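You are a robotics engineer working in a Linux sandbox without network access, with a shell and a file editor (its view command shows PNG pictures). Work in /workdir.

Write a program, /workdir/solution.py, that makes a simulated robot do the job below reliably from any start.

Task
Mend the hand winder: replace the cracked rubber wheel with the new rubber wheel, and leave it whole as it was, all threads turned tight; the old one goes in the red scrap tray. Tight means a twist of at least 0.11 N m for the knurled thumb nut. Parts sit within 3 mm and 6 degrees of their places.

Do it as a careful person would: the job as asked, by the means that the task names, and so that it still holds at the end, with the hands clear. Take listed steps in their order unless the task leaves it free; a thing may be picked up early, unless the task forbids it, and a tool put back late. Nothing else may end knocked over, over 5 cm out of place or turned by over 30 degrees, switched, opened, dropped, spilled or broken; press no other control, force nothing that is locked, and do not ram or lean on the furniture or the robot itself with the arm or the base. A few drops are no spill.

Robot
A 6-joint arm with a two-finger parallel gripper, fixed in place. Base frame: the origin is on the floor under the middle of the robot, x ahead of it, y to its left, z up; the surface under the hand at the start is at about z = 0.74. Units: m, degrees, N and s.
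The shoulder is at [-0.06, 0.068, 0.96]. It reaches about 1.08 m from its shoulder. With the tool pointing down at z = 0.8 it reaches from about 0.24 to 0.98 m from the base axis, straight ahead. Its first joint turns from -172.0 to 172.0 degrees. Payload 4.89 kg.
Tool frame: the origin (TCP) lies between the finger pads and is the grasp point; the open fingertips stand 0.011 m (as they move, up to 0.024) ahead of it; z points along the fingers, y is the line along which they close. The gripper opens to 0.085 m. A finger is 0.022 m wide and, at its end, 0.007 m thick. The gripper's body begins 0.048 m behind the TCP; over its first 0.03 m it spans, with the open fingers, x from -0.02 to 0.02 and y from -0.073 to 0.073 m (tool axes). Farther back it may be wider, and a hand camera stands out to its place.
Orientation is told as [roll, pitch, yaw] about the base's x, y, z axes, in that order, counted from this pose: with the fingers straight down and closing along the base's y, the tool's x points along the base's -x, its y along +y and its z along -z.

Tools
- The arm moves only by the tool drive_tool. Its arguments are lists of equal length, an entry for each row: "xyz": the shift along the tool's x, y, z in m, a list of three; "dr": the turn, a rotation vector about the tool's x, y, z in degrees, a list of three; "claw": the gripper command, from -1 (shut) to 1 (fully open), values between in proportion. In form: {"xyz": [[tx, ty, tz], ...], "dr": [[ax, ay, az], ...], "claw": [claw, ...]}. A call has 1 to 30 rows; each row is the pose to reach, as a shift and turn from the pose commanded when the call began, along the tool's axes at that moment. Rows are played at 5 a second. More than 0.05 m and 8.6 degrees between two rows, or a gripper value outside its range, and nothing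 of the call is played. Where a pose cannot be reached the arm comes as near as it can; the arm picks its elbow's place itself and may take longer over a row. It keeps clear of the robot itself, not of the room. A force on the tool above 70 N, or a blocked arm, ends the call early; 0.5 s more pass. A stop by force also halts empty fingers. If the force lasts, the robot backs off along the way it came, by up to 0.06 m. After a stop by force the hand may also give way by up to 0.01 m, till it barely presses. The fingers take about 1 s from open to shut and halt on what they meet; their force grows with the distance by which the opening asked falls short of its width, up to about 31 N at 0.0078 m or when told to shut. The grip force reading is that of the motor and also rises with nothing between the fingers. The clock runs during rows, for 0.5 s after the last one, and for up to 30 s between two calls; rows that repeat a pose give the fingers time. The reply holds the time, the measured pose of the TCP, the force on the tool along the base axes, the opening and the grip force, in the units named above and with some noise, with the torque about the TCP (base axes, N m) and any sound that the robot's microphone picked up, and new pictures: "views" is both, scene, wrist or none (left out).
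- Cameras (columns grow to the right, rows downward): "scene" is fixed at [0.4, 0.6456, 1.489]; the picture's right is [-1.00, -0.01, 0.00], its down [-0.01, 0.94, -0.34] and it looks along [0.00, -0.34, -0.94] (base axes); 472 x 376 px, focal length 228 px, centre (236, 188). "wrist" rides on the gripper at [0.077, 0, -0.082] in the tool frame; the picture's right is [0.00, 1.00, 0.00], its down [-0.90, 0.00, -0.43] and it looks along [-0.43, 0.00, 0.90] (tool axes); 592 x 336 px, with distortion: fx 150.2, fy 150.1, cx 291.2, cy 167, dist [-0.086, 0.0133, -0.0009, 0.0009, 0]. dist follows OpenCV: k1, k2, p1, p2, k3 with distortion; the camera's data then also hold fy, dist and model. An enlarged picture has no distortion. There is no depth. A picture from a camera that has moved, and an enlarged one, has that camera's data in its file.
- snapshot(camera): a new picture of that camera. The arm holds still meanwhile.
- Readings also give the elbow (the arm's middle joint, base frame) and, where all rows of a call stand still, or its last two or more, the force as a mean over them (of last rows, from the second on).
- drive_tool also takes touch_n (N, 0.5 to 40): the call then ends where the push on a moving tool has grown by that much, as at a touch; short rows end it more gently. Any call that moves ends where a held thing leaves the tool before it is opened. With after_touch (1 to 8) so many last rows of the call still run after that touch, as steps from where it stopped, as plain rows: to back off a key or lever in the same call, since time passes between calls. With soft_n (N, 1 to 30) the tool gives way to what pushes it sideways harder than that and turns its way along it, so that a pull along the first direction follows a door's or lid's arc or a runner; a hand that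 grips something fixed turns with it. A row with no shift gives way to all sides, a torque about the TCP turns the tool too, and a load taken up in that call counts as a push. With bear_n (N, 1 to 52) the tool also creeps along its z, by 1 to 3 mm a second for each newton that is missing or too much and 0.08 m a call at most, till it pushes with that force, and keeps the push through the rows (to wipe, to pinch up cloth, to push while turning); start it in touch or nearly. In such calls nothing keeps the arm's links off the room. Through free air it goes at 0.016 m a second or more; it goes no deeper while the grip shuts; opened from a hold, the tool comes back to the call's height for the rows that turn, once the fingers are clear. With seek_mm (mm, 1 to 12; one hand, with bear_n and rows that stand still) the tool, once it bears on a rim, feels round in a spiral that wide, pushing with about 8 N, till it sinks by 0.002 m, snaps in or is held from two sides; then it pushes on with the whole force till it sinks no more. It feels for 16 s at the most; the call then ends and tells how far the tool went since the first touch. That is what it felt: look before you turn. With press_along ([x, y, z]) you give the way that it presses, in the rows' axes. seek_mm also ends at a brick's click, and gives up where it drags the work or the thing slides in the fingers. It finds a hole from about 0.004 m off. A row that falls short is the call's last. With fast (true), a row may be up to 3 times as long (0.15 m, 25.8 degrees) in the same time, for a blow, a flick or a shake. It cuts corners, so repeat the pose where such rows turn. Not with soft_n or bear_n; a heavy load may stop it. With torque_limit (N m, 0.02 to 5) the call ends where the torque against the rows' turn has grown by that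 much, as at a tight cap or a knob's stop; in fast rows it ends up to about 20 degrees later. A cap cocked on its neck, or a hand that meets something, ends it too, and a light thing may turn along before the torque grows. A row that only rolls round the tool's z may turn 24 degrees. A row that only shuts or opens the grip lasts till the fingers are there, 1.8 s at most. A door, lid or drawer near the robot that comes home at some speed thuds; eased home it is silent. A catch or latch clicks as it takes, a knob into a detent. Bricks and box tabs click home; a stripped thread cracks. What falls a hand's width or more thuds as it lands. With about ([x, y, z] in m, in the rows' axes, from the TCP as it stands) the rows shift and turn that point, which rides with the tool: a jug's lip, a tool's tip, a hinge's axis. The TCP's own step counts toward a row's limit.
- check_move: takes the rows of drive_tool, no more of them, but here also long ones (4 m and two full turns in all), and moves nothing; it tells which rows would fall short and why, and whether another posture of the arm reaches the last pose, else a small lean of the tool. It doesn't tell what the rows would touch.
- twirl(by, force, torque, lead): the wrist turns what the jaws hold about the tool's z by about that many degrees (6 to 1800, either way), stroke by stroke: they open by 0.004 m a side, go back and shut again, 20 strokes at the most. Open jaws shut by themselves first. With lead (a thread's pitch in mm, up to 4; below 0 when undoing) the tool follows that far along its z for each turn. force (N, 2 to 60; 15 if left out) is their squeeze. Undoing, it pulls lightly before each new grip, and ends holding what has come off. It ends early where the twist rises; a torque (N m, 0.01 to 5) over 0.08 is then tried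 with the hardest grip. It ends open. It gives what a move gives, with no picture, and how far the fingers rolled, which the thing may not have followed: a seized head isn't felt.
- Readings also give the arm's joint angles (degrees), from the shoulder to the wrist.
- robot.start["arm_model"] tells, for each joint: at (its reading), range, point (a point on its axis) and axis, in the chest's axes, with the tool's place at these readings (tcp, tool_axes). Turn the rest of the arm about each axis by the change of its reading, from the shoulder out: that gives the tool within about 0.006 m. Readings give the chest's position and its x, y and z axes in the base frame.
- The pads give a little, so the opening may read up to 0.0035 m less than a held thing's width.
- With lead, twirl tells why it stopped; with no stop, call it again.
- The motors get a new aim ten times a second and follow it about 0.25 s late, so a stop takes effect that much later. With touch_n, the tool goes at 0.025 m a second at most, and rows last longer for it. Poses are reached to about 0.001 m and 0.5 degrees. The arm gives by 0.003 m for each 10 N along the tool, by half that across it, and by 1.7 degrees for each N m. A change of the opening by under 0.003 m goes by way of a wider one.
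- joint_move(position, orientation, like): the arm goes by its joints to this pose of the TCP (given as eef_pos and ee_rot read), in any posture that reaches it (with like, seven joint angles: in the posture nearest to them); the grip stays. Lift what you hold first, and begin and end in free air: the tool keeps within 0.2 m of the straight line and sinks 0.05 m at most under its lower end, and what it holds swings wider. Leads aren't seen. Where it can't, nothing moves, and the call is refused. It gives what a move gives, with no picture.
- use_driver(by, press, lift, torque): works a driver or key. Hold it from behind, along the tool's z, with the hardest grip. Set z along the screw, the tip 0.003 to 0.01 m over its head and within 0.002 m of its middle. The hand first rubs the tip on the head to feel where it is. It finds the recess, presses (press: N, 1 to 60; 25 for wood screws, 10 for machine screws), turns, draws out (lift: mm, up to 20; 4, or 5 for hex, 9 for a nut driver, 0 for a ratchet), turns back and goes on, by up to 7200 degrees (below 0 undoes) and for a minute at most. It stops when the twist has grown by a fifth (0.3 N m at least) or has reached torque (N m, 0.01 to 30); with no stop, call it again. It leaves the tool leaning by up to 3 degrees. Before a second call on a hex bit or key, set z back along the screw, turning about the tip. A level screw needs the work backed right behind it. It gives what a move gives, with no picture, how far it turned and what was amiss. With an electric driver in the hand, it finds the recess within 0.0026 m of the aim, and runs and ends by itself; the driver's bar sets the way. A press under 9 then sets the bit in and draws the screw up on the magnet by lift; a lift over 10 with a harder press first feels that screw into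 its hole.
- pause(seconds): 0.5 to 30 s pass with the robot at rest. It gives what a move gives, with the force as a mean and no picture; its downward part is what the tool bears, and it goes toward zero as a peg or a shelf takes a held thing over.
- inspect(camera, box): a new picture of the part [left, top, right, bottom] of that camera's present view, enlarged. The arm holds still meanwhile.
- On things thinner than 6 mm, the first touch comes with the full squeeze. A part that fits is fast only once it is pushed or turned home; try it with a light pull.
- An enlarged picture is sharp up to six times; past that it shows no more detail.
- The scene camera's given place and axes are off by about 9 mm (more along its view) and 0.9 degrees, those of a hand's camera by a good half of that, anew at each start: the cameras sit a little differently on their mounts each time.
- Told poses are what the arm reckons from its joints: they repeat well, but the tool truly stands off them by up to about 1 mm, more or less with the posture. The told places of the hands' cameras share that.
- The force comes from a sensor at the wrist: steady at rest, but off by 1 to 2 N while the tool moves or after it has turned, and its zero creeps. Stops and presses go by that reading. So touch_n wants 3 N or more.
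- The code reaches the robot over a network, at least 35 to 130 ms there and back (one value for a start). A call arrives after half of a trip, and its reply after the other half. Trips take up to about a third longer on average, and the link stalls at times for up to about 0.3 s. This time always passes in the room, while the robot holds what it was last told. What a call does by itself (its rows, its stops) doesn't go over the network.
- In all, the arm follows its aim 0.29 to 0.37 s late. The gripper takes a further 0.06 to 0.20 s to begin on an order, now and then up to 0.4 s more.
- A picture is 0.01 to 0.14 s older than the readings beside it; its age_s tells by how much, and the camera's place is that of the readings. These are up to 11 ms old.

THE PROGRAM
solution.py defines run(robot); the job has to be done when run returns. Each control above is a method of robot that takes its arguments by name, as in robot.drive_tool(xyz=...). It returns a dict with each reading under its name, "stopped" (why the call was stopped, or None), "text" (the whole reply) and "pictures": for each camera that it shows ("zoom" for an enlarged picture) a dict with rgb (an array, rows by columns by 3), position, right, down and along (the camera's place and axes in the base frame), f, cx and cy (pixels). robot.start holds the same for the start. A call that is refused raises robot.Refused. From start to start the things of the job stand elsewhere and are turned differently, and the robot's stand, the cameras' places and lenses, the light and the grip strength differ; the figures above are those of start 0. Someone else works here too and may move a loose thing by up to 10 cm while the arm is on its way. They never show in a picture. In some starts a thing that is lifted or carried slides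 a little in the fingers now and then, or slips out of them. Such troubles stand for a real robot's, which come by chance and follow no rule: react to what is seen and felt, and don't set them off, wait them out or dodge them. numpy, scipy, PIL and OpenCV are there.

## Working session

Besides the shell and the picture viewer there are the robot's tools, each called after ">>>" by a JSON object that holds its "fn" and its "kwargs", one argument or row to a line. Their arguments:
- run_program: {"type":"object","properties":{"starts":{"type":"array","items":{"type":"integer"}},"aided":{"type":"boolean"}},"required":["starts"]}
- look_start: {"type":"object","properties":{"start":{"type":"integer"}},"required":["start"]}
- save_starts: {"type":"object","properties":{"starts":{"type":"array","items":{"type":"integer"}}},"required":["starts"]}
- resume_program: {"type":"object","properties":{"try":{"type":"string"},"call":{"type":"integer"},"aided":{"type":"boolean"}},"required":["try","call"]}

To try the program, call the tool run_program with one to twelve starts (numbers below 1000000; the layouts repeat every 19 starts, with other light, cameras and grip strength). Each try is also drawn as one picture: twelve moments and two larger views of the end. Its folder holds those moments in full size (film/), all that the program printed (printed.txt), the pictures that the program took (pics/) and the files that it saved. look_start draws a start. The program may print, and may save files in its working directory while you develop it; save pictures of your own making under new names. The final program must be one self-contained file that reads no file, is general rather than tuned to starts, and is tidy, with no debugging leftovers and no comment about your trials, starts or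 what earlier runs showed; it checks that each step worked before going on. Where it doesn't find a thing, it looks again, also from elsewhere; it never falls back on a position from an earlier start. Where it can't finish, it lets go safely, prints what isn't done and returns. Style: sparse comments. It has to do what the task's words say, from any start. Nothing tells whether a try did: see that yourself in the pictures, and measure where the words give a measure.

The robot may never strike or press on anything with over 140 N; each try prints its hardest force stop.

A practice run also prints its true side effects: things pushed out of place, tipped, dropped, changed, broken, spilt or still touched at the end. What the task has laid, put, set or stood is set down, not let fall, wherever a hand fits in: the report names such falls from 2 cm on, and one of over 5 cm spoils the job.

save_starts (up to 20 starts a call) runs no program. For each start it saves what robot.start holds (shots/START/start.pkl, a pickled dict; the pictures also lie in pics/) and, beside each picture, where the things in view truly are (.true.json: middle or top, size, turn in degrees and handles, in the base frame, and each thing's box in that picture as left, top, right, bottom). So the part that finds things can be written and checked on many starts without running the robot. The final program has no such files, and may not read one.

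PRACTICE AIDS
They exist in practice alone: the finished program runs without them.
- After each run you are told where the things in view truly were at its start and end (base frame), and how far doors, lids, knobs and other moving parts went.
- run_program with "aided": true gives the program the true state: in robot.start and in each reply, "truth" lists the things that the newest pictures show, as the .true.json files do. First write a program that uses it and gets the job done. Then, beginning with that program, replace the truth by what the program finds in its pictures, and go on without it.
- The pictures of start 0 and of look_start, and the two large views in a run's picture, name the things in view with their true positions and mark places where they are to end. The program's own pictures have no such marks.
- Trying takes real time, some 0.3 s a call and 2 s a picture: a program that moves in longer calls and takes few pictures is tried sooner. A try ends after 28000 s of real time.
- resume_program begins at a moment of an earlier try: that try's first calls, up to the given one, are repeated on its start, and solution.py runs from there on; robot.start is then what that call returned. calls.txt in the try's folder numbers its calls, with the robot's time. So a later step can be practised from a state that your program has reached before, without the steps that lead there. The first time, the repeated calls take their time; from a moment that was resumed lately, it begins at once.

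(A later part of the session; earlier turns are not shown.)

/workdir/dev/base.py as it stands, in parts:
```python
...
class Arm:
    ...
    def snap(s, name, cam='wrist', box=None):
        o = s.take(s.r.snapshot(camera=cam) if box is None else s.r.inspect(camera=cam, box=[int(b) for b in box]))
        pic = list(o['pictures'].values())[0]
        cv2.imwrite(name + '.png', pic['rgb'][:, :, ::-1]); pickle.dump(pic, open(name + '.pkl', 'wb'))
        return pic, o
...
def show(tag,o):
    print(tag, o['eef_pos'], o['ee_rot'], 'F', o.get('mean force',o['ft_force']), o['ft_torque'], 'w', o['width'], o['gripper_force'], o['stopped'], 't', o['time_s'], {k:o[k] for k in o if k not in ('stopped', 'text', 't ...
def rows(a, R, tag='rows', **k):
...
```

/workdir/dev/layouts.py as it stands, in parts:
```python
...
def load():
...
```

View /workdir/v/a.png

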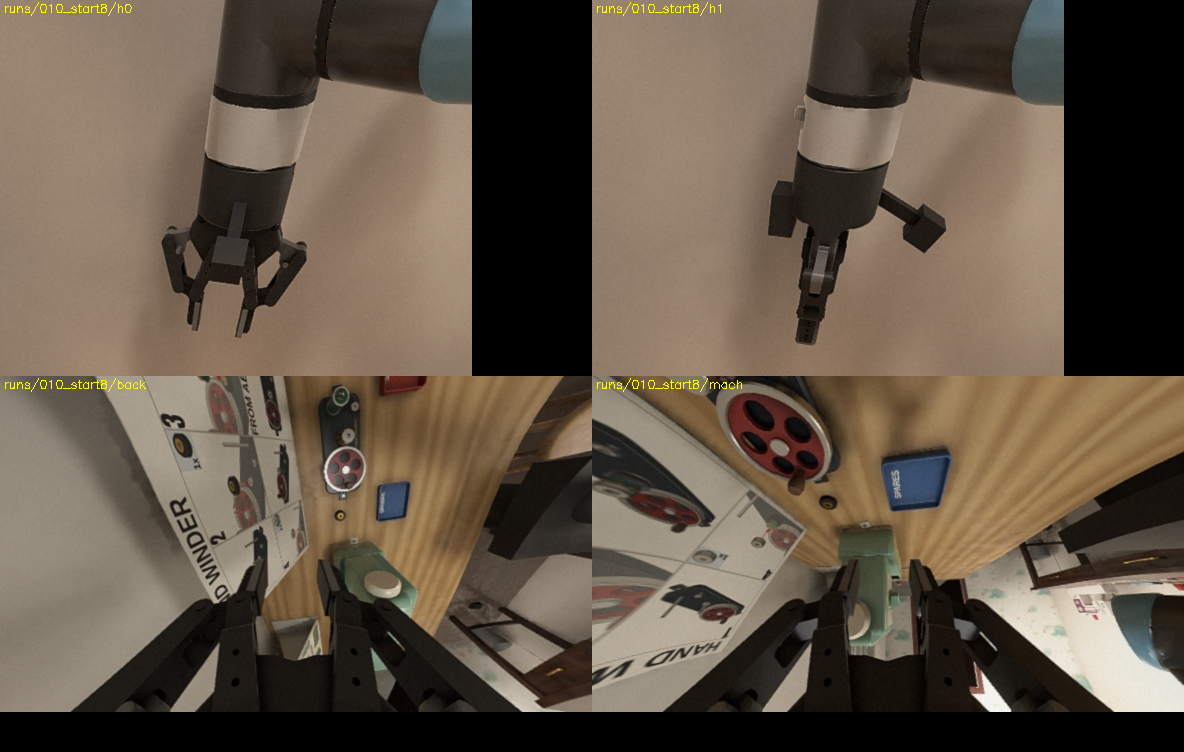

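View /workdir/v/b.png

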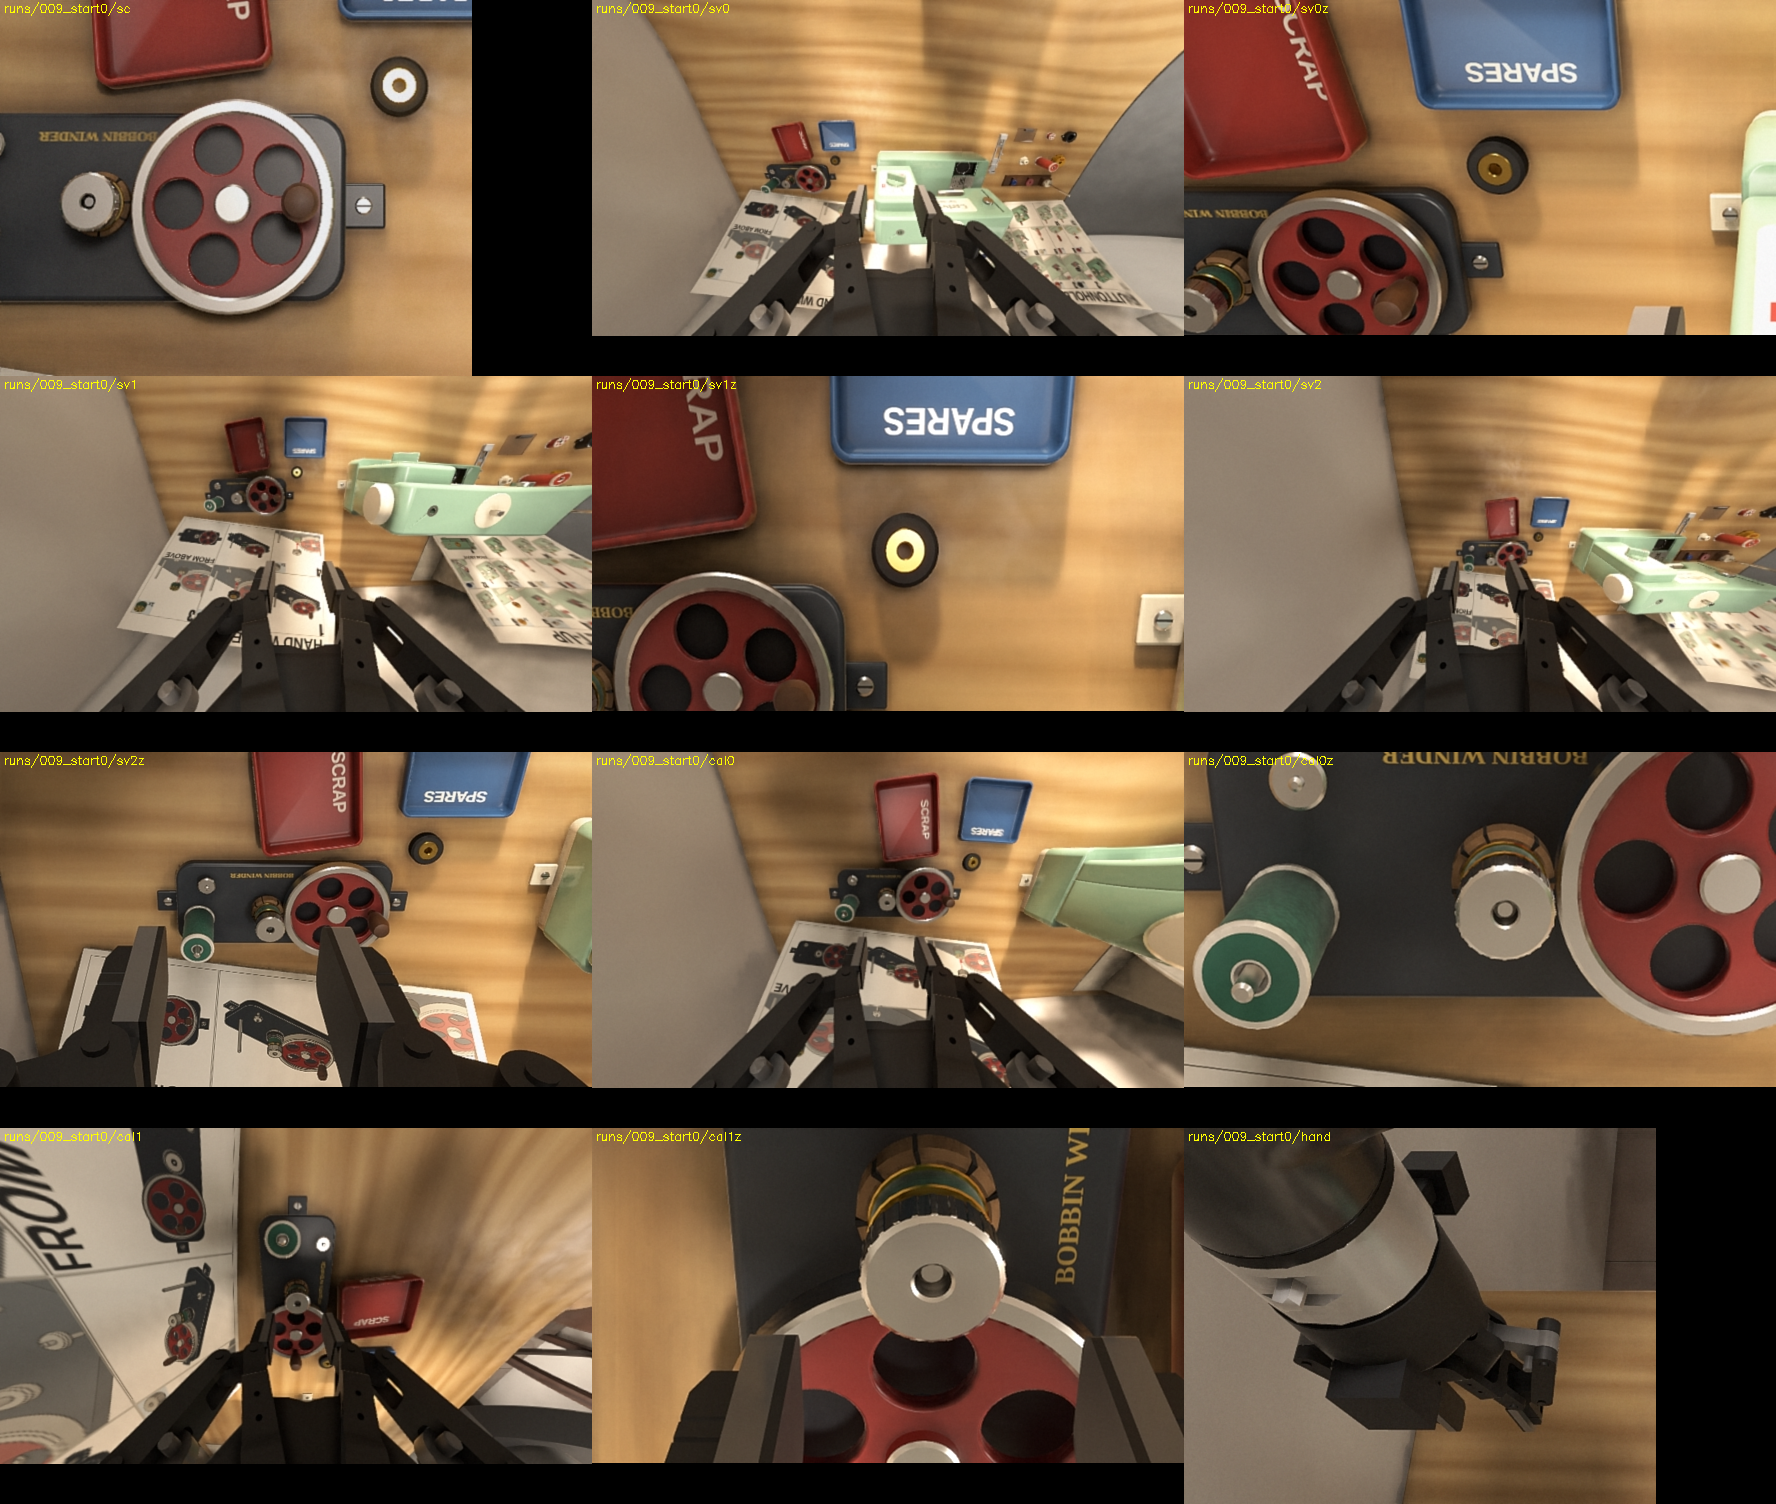

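```bash
cd /workdir && python - <<'E'
import pickle,cv2,numpy as np
s=pickle.load(open('shots/0/start.pkl','rb'))
print(s.keys())
for k,p in s['pictures'].items(): print(k,{a:(b if a!='rgb' else (b.shape,b.dtype)) for a,b in p.items()})
print(s['arm_model'])
p=pickle.load(open('runs/009_start0/cal1z.pkl','rb'));print({a:(b if a!='rgb' else b.shape) for a,b in p.items()})
ims=[]
for i in range(19):
    s=pickle.load(open(f'shots/{i+19}/start.pkl','rb'))
    a=cv2.resize(s['pictures']['scene']['rgb'],None,fx=.5,fy=.5,interpolation=cv2.INTER_AREA); b=cv2.resize(s['pictures']['wrist']['rgb'],(296,168),interpolation=cv2.INTER_AREA)
    o=np.zeros((188,236+296,3),np.uint8); o[:a.shape[0],:a.shape[1]]=a; o[:168,236:]=b; cv2.putText(o,str(i+19),(240,184),0,.5,(255,255,0),1); ims.append(o)
    print(i+19,s['eef_pos'],s['chest position'],s['pictures']['scene']['rgb'].shape,s['pictures']['wrist']['rgb'].shape,round(s['pictures']['wrist']['f']),round(s['pictures']['scene']['f']))
ims+= [ims[0]*0]*2
cv2.imwrite('v/a.png',np.vstack([np.hstack(ims[i:i+3]) for i in range(0,21,3)])[:,:,::-1])
E
ls runs/009_start0/pics | head; head -5 runs/009_start0/calls.txt
```

```text
dict_keys(['stopped', 'text', 'time_s', 'eef_pos', 'ee_rot', 'ft_force', 'ft_torque', 'width', 'gripper_force', 'joint angles', 'elbow', 'chest position', 'chest axes', 'pictures', 'arm_model'])
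scene {'position': array([0.4   , 0.6456, 1.489 ]), 'right': array([-1.    , -0.0083,  0.    ]), 'down': array([-0.0078,  0.9398, -0.3415]), 'along': array([ 0.0028, -0.3415, -0.9399]), 'f': 228.1, 'cx': 236.0, 'cy': 188.0, 'age_s': 0.047, 'rgb': ((376, 472, 3), dtype('uint8'))}
wrist {'position': array([0.0927, 0.4586, 1.1439]), 'right': array([1.e-04, 1.e+00, 3.e-04]), 'down': array([ 9.035e-01, -1.000e-04,  4.285e-01]), 'along': array([ 4.285e-01,  2.000e-04, -9.035e-01]), 'f': 150.2, 'cx': 291.2, 'cy': 167.0, 'fy': 150.1, 'dist': array([-0.086 ,  0.0133, -0.0009,  0.0009,  0.    ]), 'model': 'radial', 'age_s': 0.034, 'rgb': ((336, 592, 3), dtype('uint8'))}
{'at': [60.3, -4.21, 0.0, 105.79, 101.6, 90.01, 60.29], 'range': [[-170.0, 170.0], [-95.0, 112.0], [0.0, 0.0], [2.0, 164.0], [-66.0, 273.0], [-170.0, 170.0], [-175.0, 175.0]], 'point': [[0.06, 0.0, 0.0], [-0.0599, 0.0684, 0.0], [-0.0599, 0.0684, 0.0], [0.0385, -0.0236, 0.4239], [0.2288, 0.31, 0.3451], [0.1184, 0.3729, 0.3451], [0.168, 0.4598, 0.2452]], 'axis': [[0.0, 0.0, 1.0], [-0.8686, 0.4955, 0.0], [0.0, 0.0, 0.0], [-0.8686, 0.4955, 0.0], [0.8686, -0.4955, 0.0], [-0.4955, -0.8686, -0.0002], [0.0002, 0.0002, -1.0]], 'slides': [False, False, False, False, False, False, False], 'tcp': [0.168, 0.4598, 0.1031], 'tool_axes': [[-1.0, -0.0001, -0.0002], [-0.0001, 1.0, 0.0002], [0.0002, 0.0002, -1.0]]}
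{'position': array([0.6128, 0.6156, 0.9304]), 'right': array([-2.e-03, -1.e+00, -8.e-04]), 'down': array([-0.8999,  0.0014,  0.436 ]), 'along': array([-0.436 ,  0.0015, -0.8999]), 'f': 888.4, 'cx': 303.2, 'cy': 101.0, 'age_s': 0.017, 'rgb': (335, 592, 3)}
19 [0.1042, 0.4656, 1.0307] [0.0001, -0.0, 0.9602] (376, 472, 3) (336, 592, 3) 150 192
20 [0.5784, -0.0618, 1.0229] [0.0001, 0.0001, 0.9602] (376, 472, 3) (336, 592, 3) 150 195
21 [0.1293, 0.4645, 1.09] [-0.0, -0.0001, 0.9599] (376, 472, 3) (336, 592, 3) 150 220
22 [0.5602, 0.022, 1.0698] [0.0, 0.0002, 0.96] (376, 472, 3) (336, 592, 3) 150 244
23 [0.2288, 0.5391, 1.0458] [0.0, 0.0001, 0.96] (376, 472, 3) (336, 592, 3) 150 221
24 [0.5867, 0.1637, 1.029] [0.0, 0.0001, 0.96] (376, 472, 3) (336, 592, 3) 150 182
25 [-0.0065, 0.5605, 1.091] [-0.0, 0.0, 0.96] (376, 472, 3) (336, 592, 3) 150 197
26 [0.6269, 0.1551, 1.0283] [0.0001, -0.0001, 0.9602] (376, 472, 3) (336, 592, 3) 150 205
27 [0.0547, 0.4908, 1.0865] [0.0001, 0.0002, 0.96] (376, 472, 3) (336, 592, 3) 150 188
28 [0.5182, 0.2135, 1.0261] [-0.0001, 0.0001, 0.9599] (376, 472, 3) (336, 592, 3) 150 164
29 [0.2258, 0.5023, 1.095] [-0.0, -0.0, 0.9599] (376, 472, 3) (336, 592, 3) 150 194
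30 [0.1266, 0.4794, 1.0604] [0.0, -0.0002, 0.9599] (376, 472, 3) (336, 592, 3) 150 234
31 [0.2386, -0.3064, 1.0984] [-0.0, -0.0, 0.96] (376, 472, 3) (336, 592, 3) 150 195
32 [0.5452, 0.1305, 1.0772] [0.0001, -0.0, 0.9601] (376, 472, 3) (336, 592, 3) 150 193
33 [0.397, 0.1976, 1.1096] [0.0001, 0.0, 0.96] (376, 472, 3) (336, 592, 3) 150 240
34 [0.5426, 0.1042, 1.0945] [-0.0, 0.0001, 0.9598] (376, 472, 3) (336, 592, 3) 150 178
35 [-0.0253, 0.5887, 1.0659] [0.0001, -0.0, 0.9602] (376, 472, 3) (336, 592, 3) 150 182
36 [0.4159, 0.4786, 1.0967] [0.0001, -0.0, 0.96] (376, 472, 3) (336, 592, 3) 150 203
37 [0.4736, 0.2801, 1.0946] [-0.0, 0.0001, 0.96] (376, 472, 3) (336, 592, 3) 150 179
000_scene.json
000_scene.png
000_wrist.json
000_wrist.png
001_zoom.json
001_zoom.png
004_wrist.json
004_wrist.png
005_zoom.json
005_zoom.png
1 0.1 s inspect
2 1.0 s drive_tool
3 4.3 s drive_tool
4 4.3 s snapshot
5 4.4 s inspect
```

View /workdir/v/a.png

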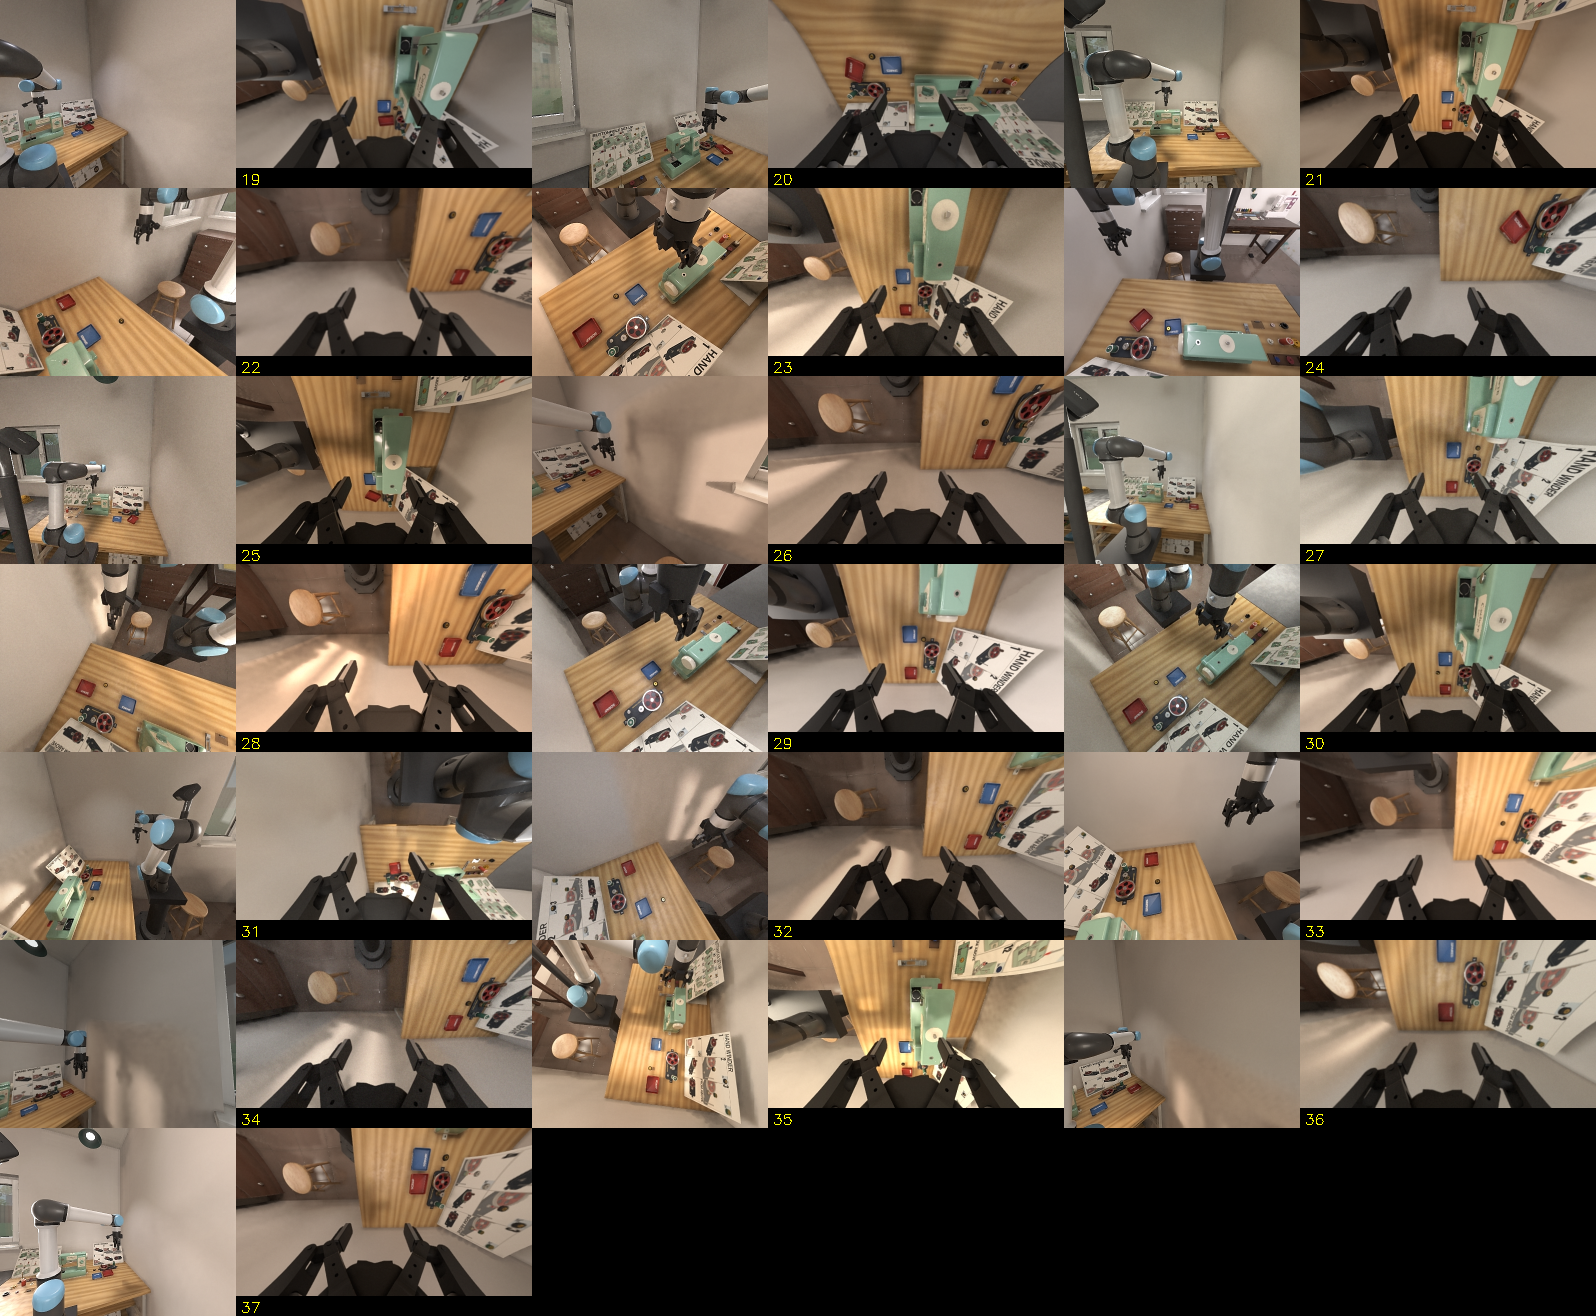

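```bash
cd /workdir && cat > dev/vis.py <<'E'
import cv2
import numpy as np
from scipy.signal import fftconvolve
from scipy.spatial.transform import Rotation


class View:
    """A picture with its camera's place and lens."""

    def __init__(self, picture):
        self.rgb = picture.get("rgb")
        self.origin = np.array(picture["position"], float)
        self.axes = np.array([picture[k] for k in ("right", "down", "along")], float).T
        self.focal = np.array([picture["f"], picture.get("fy", picture["f"])])
        self.centre = np.array([picture["cx"], picture["cy"]])
        self.dist = picture.get("dist")

    def project(self, points):
        local = (np.asarray(points) - self.origin) @ self.axes
        depth = np.maximum(local[..., 2], 1e-4)
        x, y = local[..., 0] / depth, local[..., 1] / depth
        if self.dist is not None:
            k1, k2, p1, p2, k3 = self.dist
            r = x * x + y * y
            gain = 1 + r * (k1 + r * (k2 + r * k3))
            x, y = (x * gain + 2 * p1 * x * y + p2 * (r + 2 * x * x),
                    y * gain + 2 * p2 * x * y + p1 * (r + 2 * y * y))
        return np.clip(np.stack([x, y], -1) * self.focal + self.centre, -1e4, 1e4)

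    def sample(self, points):
        pixels = (self.project(points) - 0.5).astype(np.float32)
        seen = ((pixels >= 0) & (pixels <= np.array(self.rgb.shape[1::-1]) - 1)).all(-1)
        rgb = cv2.remap(self.rgb.astype(np.float32), pixels, None, cv2.INTER_LINEAR, borderMode=cv2.BORDER_REPLICATE)
        return rgb, seen


class Plan:
    def __init__(self, view, centre, half, res):
        n = int(round(half / res))
        y, x = np.mgrid[-n:n + 1, -n:n + 1] * res
        self.points = np.stack([x, y, 0 * x], -1) + centre
        self.res = res
        rgb, self.seen = view.sample(self.points)
        self.rgb = cv2.GaussianBlur(rgb, (0, 0), 0.8)
E
python - <<'E'
import sys,pickle,json,glob,cv2,numpy as np
sys.path.insert(0,'dev')
from vis import *
for d in ['006_start4','007_start4','008_start4']:
    print(d,sorted(f.split('/')[-1][:-4] for f in glob.glob(f'runs/{d}/*.pkl')))
    for f in sorted(glob.glob(f'runs/{d}/*.json')):
        j=json.load(open(f)); print(' ',f.split('/')[-1],j['pos'],[(t['name'][:4],t['centre']) for t in j['truth'] or [] if t['name'][:4] in ('knur','bras','crac','new ')])
print(open('runs/009_start0/T.json').read()[:600])
E
```

```text
006_start4 ['bob0', 'bob0z', 'bob1', 'bob1z', 'bob2', 'bob2z', 'bobdown', 'bobdownz', 'bobtable', 'bobtablez', 'cal0', 'cal0z', 'cal1', 'cal1z', 'cal2', 'cal2z', 'cal3', 'cal3z', 'nutdown', 'nutdownz', 'nutheld', 'nutheldz', 'nuttable', 'nuttablez', 'old0', 'old0z', 'old1', 'old1z', 'old2', 'old2z', 'olddown', 'olddownz', 'oldtray', 'oldtrayz', 's10', 's10z', 's9', 's9z', 'side', 'sideb', 'sidebz', 'sidez', 'spin0', 'spin0z', 'spin1', 'spin1z']
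  bob0.json [0.5342, 0.6168, 0.8299] [('new ', [0.459, 0.42, 0.746]), ('bras', [0.534, 0.617, 0.775]), ('knur', [0.56, 0.52, 0.747]), ('crac', [0.534, 0.617, 0.763])]
  bob1.json [0.5342, 0.6167, 0.794] [('new ', [0.459, 0.42, 0.746]), ('bras', [0.534, 0.617, 0.775]), ('knur', [0.56, 0.52, 0.747]), ('crac', [0.534, 0.617, 0.763])]
  bob2.json [0.5343, 0.6167, 0.8297] [('new ', [0.459, 0.42, 0.746]), ('bras', [0.534, 0.617, 0.811]), ('knur', [0.56, 0.52, 0.747]), ('crac', [0.534, 0.617, 0.763])]
  bobdown.json [0.4904, 0.5198, 0.765] [('new ', [0.459, 0.42, 0.746]), ('bras', [0.49, 0.52, 0.746]), ('knur', [0.56, 0.52, 0.747]), ('crac', [0.534, 0.617, 0.763])]
  bobtable.json [0.4892, 0.5197, 0.8297] [('new ', [0.459, 0.42, 0.746]), ('bras', [0.49, 0.52, 0.746]), ('knur', [0.56, 0.52, 0.747]), ('crac', [0.534, 0.617, 0.763])]
  cal0.json [0.5341, 0.6167, 0.8494] [('new ', [0.459, 0.42, 0.746]), ('bras', [0.534, 0.617, 0.775]), ('knur', [0.534, 0.617, 0.788]), ('crac', [0.534, 0.617, 0.763])]
  cal1.json [0.5341, 0.6167, 0.8494] [('bras', [0.534, 0.617, 0.775]), ('knur', [0.534, 0.617, 0.788]), ('crac', [0.534, 0.617, 0.763])]
  cal2.json [0.5342, 0.6167, 0.8492] [('new ', [0.459, 0.42, 0.746]), ('bras', [0.534, 0.617, 0.775]), ('knur', [0.534, 0.617, 0.788]), ('crac', [0.534, 0.617, 0.763])]
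  cal3.json [0.5341, 0.6167, 0.9198] [('new ', [0.459, 0.42, 0.746]), ('bras', [0.534, 0.617, 0.775]), ('knur', [0.534, 0.617, 0.788]), ('crac', [0.534, 0.617, 0.763])]
  nutdown.json [0.5602, 0.5201, 0.7674] [('new ', [0.459, 0.42, 0.746]), ('bras', [0.534, 0.617, 0.775]), ('knur', [0.56, 0.52, 0.748]), ('crac', [0.534, 0.617, 0.763])]
  nutheld.json [0.5343, 0.6166, 0.8347] [('bras', [0.534, 0.617, 0.775]), ('knur', [0.534, 0.616, 0.815]), ('crac', [0.534, 0.617, 0.763])]
  nuttable.json [0.56, 0.5199, 0.8301] [('new ', [0.459, 0.42, 0.746]), ('bras', [0.534, 0.617, 0.775]), ('knur', [0.56, 0.52, 0.747]), ('crac', [0.534, 0.617, 0.763])]
  old0.json [0.5329, 0.6169, 0.8303] [('new ', [0.459, 0.42, 0.746]), ('bras', [0.49, 0.52, 0.746]), ('knur', [0.56, 0.52, 0.747]), ('crac', [0.534, 0.617, 0.763])]
  old1.json [0.5353, 0.617, 0.78] [('new ', [0.459, 0.42, 0.746]), ('bras', [0.49, 0.52, 0.746]), ('knur', [0.56, 0.52, 0.747]), ('crac', [0.534, 0.617, 0.763])]
  old2.json [0.5345, 0.6173, 0.8301] [('new ', [0.459, 0.42, 0.746]), ('bras', [0.49, 0.52, 0.746]), ('knur', [0.56, 0.52, 0.747]), ('crac', [0.533, 0.617, 0.813])]
  olddown.json [0.6651, 0.4829, 0.7679] [('knur', [0.56, 0.52, 0.747]), ('crac', [0.664, 0.483, 0.751])]
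  oldtray.json [0.6638, 0.4817, 0.8297] [('bras', [0.49, 0.52, 0.746]), ('knur', [0.56, 0.52, 0.747]), ('crac', [0.664, 0.483, 0.75])]
  s10.json [0.5342, 0.6168, 0.8152] [('new ', [0.459, 0.42, 0.746]), ('bras', [0.534, 0.617, 0.775]), ('knur', [0.534, 0.617, 0.795]), ('crac', [0.534, 0.617, 0.763])]
  s9.json [0.5344, 0.6168, 0.8143] [('new ', [0.459, 0.42, 0.746]), ('bras', [0.534, 0.617, 0.775]), ('knur', [0.534, 0.617, 0.794]), ('crac', [0.534, 0.617, 0.763])]
  side.json [0.5249, 0.4602, 0.7794] [('new ', [0.459, 0.42, 0.746]), ('bras', [0.49, 0.52, 0.746]), ('knur', [0.56, 0.52, 0.747]), ('crac', [0.664, 0.483, 0.75])]
  sideb.json [0.5249, 0.4602, 0.7794] [('new ', [0.459, 0.42, 0.746]), ('bras', [0.49, 0.52, 0.746]), ('knur', [0.56, 0.52, 0.747]), ('crac', [0.664, 0.483, 0.75])]
  spin0.json [0.5341, 0.617, 0.84] [('new ', [0.459, 0.42, 0.746]), ('bras', [0.49, 0.52, 0.746]), ('knur', [0.56, 0.52, 0.747]), ('crac', [0.664, 0.483, 0.75])]
  spin1.json [0.5337, 0.5568, 0.7998] [('bras', [0.49, 0.52, 0.746]), ('knur', [0.56, 0.52, 0.747]), ('crac', [0.664, 0.483, 0.75])]
007_start4 ['bobin', 'bobinz', 'bobon', 'bobonz', 'bobseek', 'bobseekz', 'ins0.0012', 'ins0.0012z', 'ins0.0018', 'ins0.0018z', 'ins0.0025', 'ins0.0025z', 'new1', 'new1z', 'new2', 'new2z', 'newin', 'newinz', 'newon', 'newonz', 'newtable', 'newtablez', 'nutin', 'nutinz', 't0', 't0z', 't1', 't1z', 't8', 't8z', 'tight0', 'tight0z', 'tight1', 'tight1z', 'tight2', 'tight2z']
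  bobin.json [0.5338, 0.6169, 0.7947] [('new ', [0.534, 0.617, 0.763]), ('bras', [0.534, 0.617, 0.775]), ('knur', [0.56, 0.52, 0.747])]
  bobon.json [0.5343, 0.6166, 0.8302] [('new ', [0.534, 0.617, 0.763]), ('bras', [0.534, 0.617, 0.775]), ('knur', [0.56, 0.52, 0.747])]
  bobseek.json [0.5338, 0.6169, 0.7947] [('new ', [0.534, 0.617, 0.763]), ('bras', [0.534, 0.617, 0.775]), ('knur', [0.56, 0.52, 0.747])]
  ins0.0012.json [0.5351, 0.6172, 0.817] [('new ', [0.536, 0.617, 0.797]), ('bras', [0.49, 0.52, 0.746]), ('knur', [0.56, 0.52, 0.747])]
  ins0.0018.json [0.5362, 0.6171, 0.8177] [('new ', [0.537, 0.617, 0.798]), ('bras', [0.49, 0.52, 0.746]), ('knur', [0.56, 0.52, 0.747])]
  ins0.0025.json [0.5359, 0.6173, 0.8177] [('new ', [0.536, 0.617, 0.798]), ('bras', [0.49, 0.52, 0.746]), ('knur', [0.56, 0.52, 0.747])]
  new1.json [0.4589, 0.4198, 0.7656] [('new ', [0.459, 0.42, 0.746]), ('bras', [0.49, 0.52, 0.746])]
  new2.json [0.5335, 0.6171, 0.8293] [('new ', [0.534, 0.617, 0.81]), ('bras', [0.49, 0.52, 0.746]), ('knur', [0.56, 0.52, 0.747])]
  newin.json [0.534, 0.6168, 0.8058] [('new ', [0.535, 0.617, 0.786]), ('bras', [0.49, 0.52, 0.746]), ('knur', [0.56, 0.52, 0.747])]
  newon.json [0.534, 0.6169, 0.8297] [('new ', [0.534, 0.617, 0.763]), ('bras', [0.49, 0.52, 0.746]), ('knur', [0.56, 0.52, 0.747])]
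  newtable.json [0.4593, 0.4196, 0.8306] [('new ', [0.459, 0.42, 0.746]), ('bras', [0.49, 0.52, 0.746]), ('crac', [0.664, 0.483, 0.75])]
  nutin.json [0.5513, 0.5572, 0.7882] [('new ', [0.534, 0.617, 0.763]), ('bras', [0.534, 0.617, 0.775]), ('knur', [0.551, 0.533, 0.747]), ('crac', [0.664, 0.483, 0.75])]
  t0.json [0.5524, 0.5574, 0.7896] [('new ', [0.534, 0.617, 0.763]), ('bras', [0.534, 0.617, 0.775]), ('knur', [0.551, 0.533, 0.747]), ('crac', [0.664, 0.483, 0.75])]
  t1.json [0.5524, 0.5567, 0.7894] [('new ', [0.534, 0.617, 0.763]), ('bras', [0.534, 0.617, 0.775]), ('knur', [0.551, 0.533, 0.747]), ('crac', [0.664, 0.483, 0.75])]
  t8.json [0.5523, 0.557, 0.7858] [('new ', [0.534, 0.617, 0.763]), ('bras', [0.534, 0.617, 0.775]), ('knur', [0.551, 0.533, 0.747]), ('crac', [0.664, 0.483, 0.75])]
  tight0.json [0.5519, 0.5567, 0.7794] [('new ', [0.534, 0.617, 0.763]), ('bras', [0.534, 0.617, 0.775]), ('knur', [0.546, 0.534, 0.748]), ('crac', [0.664, 0.483, 0.75])]
  tight1.json [0.5528, 0.5569, 0.7795] [('new ', [0.534, 0.617, 0.763]), ('bras', [0.534, 0.617, 0.775]), ('knur', [0.531, 0.545, 0.748])]
  tight2.json [0.5518, 0.5569, 0.7786] [('new ', [0.534, 0.617, 0.763]), ('bras', [0.534, 0.617, 0.775]), ('knur', [0.529, 0.545, 0.747]), ('crac', [0.664, 0.483, 0.75])]
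008_start4 ['nutin', 'nutinz', 't0', 't0z', 't1', 't1z', 't8', 't8z', 'tight0', 'tight0z', 'tight1', 'tight1z', 'tight2', 'tight2z']
  nutin.json [0.534, 0.6169, 0.8141] [('new ', [0.534, 0.617, 0.763]), ('bras', [0.534, 0.617, 0.775]), ('knur', [0.534, 0.617, 0.795]), ('crac', [0.664, 0.483, 0.75])]
  t0.json [0.5344, 0.6169, 0.8136] [('new ', [0.534, 0.617, 0.763]), ('bras', [0.534, 0.617, 0.775]), ('knur', [0.534, 0.617, 0.794])]
  t1.json [0.5349, 0.6169, 0.8131] [('new ', [0.534, 0.617, 0.763]), ('bras', [0.534, 0.617, 0.775]), ('knur', [0.534, 0.617, 0.794])]
  t8.json [0.5341, 0.6169, 0.81] [('new ', [0.534, 0.617, 0.763]), ('bras', [0.534, 0.617, 0.775]), ('knur', [0.534, 0.617, 0.79])]
  tight0.json [0.5344, 0.6167, 0.8081] [('new ', [0.534, 0.617, 0.763]), ('bras', [0.534, 0.617, 0.775]), ('knur', [0.534, 0.617, 0.789]), ('crac', [0.664, 0.483, 0.75])]
  tight1.json [0.5343, 0.6167, 0.808] [('new ', [0.534, 0.617, 0.763]), ('bras', [0.534, 0.617, 0.775]), ('knur', [0.534, 0.617, 0.788])]
  tight2.json [0.5347, 0.6174, 0.8084] [('new ', [0.534, 0.617, 0.763]), ('bras', [0.534, 0.617, 0.775]), ('knur', [0.534, 0.617, 0.789]), ('crac', [0.664, 0.483, 0.75])]
{"new rubber wheel": {"name": "new rubber wheel", "centre": [0.386, 0.558, 0.746], "size": [0.03, 0.03, 0.012], "yaw": -47.0, "tilt": 0, "foot_top_z": [0.74, 0.752]}, "knurled thumb nut": {"name": "knurled thumb nut", "centre": [0.534, 0.617, 0.788], "size": [0.026, 0.026, 0.015], "yaw": 0.0, "tilt": 0, "foot_top_z": [0.781, 0.796]}, "red scrap tray": {"name": "red scrap tray", "centre": [0.503, 0.5, 0.752], "size": [0.11, 0.09, 0.024], "yaw": 98.0, "tilt": 0, "foot_top_z": [0.74, 0.764]}, "green pattern dial": {"name": "green pattern dial", "centre": [0.213, 0.535, 0.896], "handles": [[0.213,
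```

```bash
cd /workdir && cat > dev/data.py <<'E'
import pickle,json,glob,numpy as np
KIND={'knur':'nut','bras':'bobbin','crac':'old','new ':'new'}
def samples():
    out=[]
    for f,k in [('006_start4/bob0','bras'),('006_start4/bob2','bras'),('006_start4/bobtable','bras'),('006_start4/nutheld','knur'),('006_start4/nuttable','knur'),('006_start4/old0','crac'),('006_start4/old2','crac'),('006_start4/oldtray','crac'),('007_start4/newtable','new '),('007_start4/new2','new '),('007_start4/newon','new '),('007_start4/bobon','bras')]:
        j=json.load(open(f'/workdir/runs/{f}.json')); t=[t for t in j['truth'] if t['name'][:4]==k][0]
        out.append((f,KIND[k],pickle.load(open(f'/workdir/runs/{f}z.pkl','rb')),np.array(t['centre'][:2]+[t['foot_top_z'][1]])))
    for s in [0,1,2,5,6,10,12,15,18]:
        T=json.load(open(f'/workdir/runs/009_start{s}/T.json'))
        for n,name in [('sv1','new rubber wheel'),('sv2','new rubber wheel'),('cal0','knurled thumb nut'),('cal3','knurled thumb nut')]:
            t=T[name]
            out.append((f'{s}/{n}',KIND[name[:4]],pickle.load(open(f'/workdir/runs/009_start{s}/{n}z.pkl','rb')),np.array(t['centre'][:2]+[t['foot_top_z'][1]])))
    return out
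def grid(ims,n):
    ims=list(ims)+[ims[0]*0]*(-len(ims)%n)
    return np.vstack([np.hstack(ims[i:i+n]) for i in range(0,len(ims),n)])
E
python - <<'E'
import sys,cv2,numpy as np
sys.path.insert(0,'dev')
from vis import *; from data import *
ims=[]
for n,k,p,c in samples():
    im=Plan(View(p),c,.026,.00025).rgb[::-1].astype(np.uint8).copy(); cv2.putText(im,n.split('t4/')[-1],(2,12),0,.45,(255,255,0),1); ims.append(im)
cv2.imwrite('v/a.png',grid(ims,8)[:,:,::-1])
E
```

```text
(no output)
```

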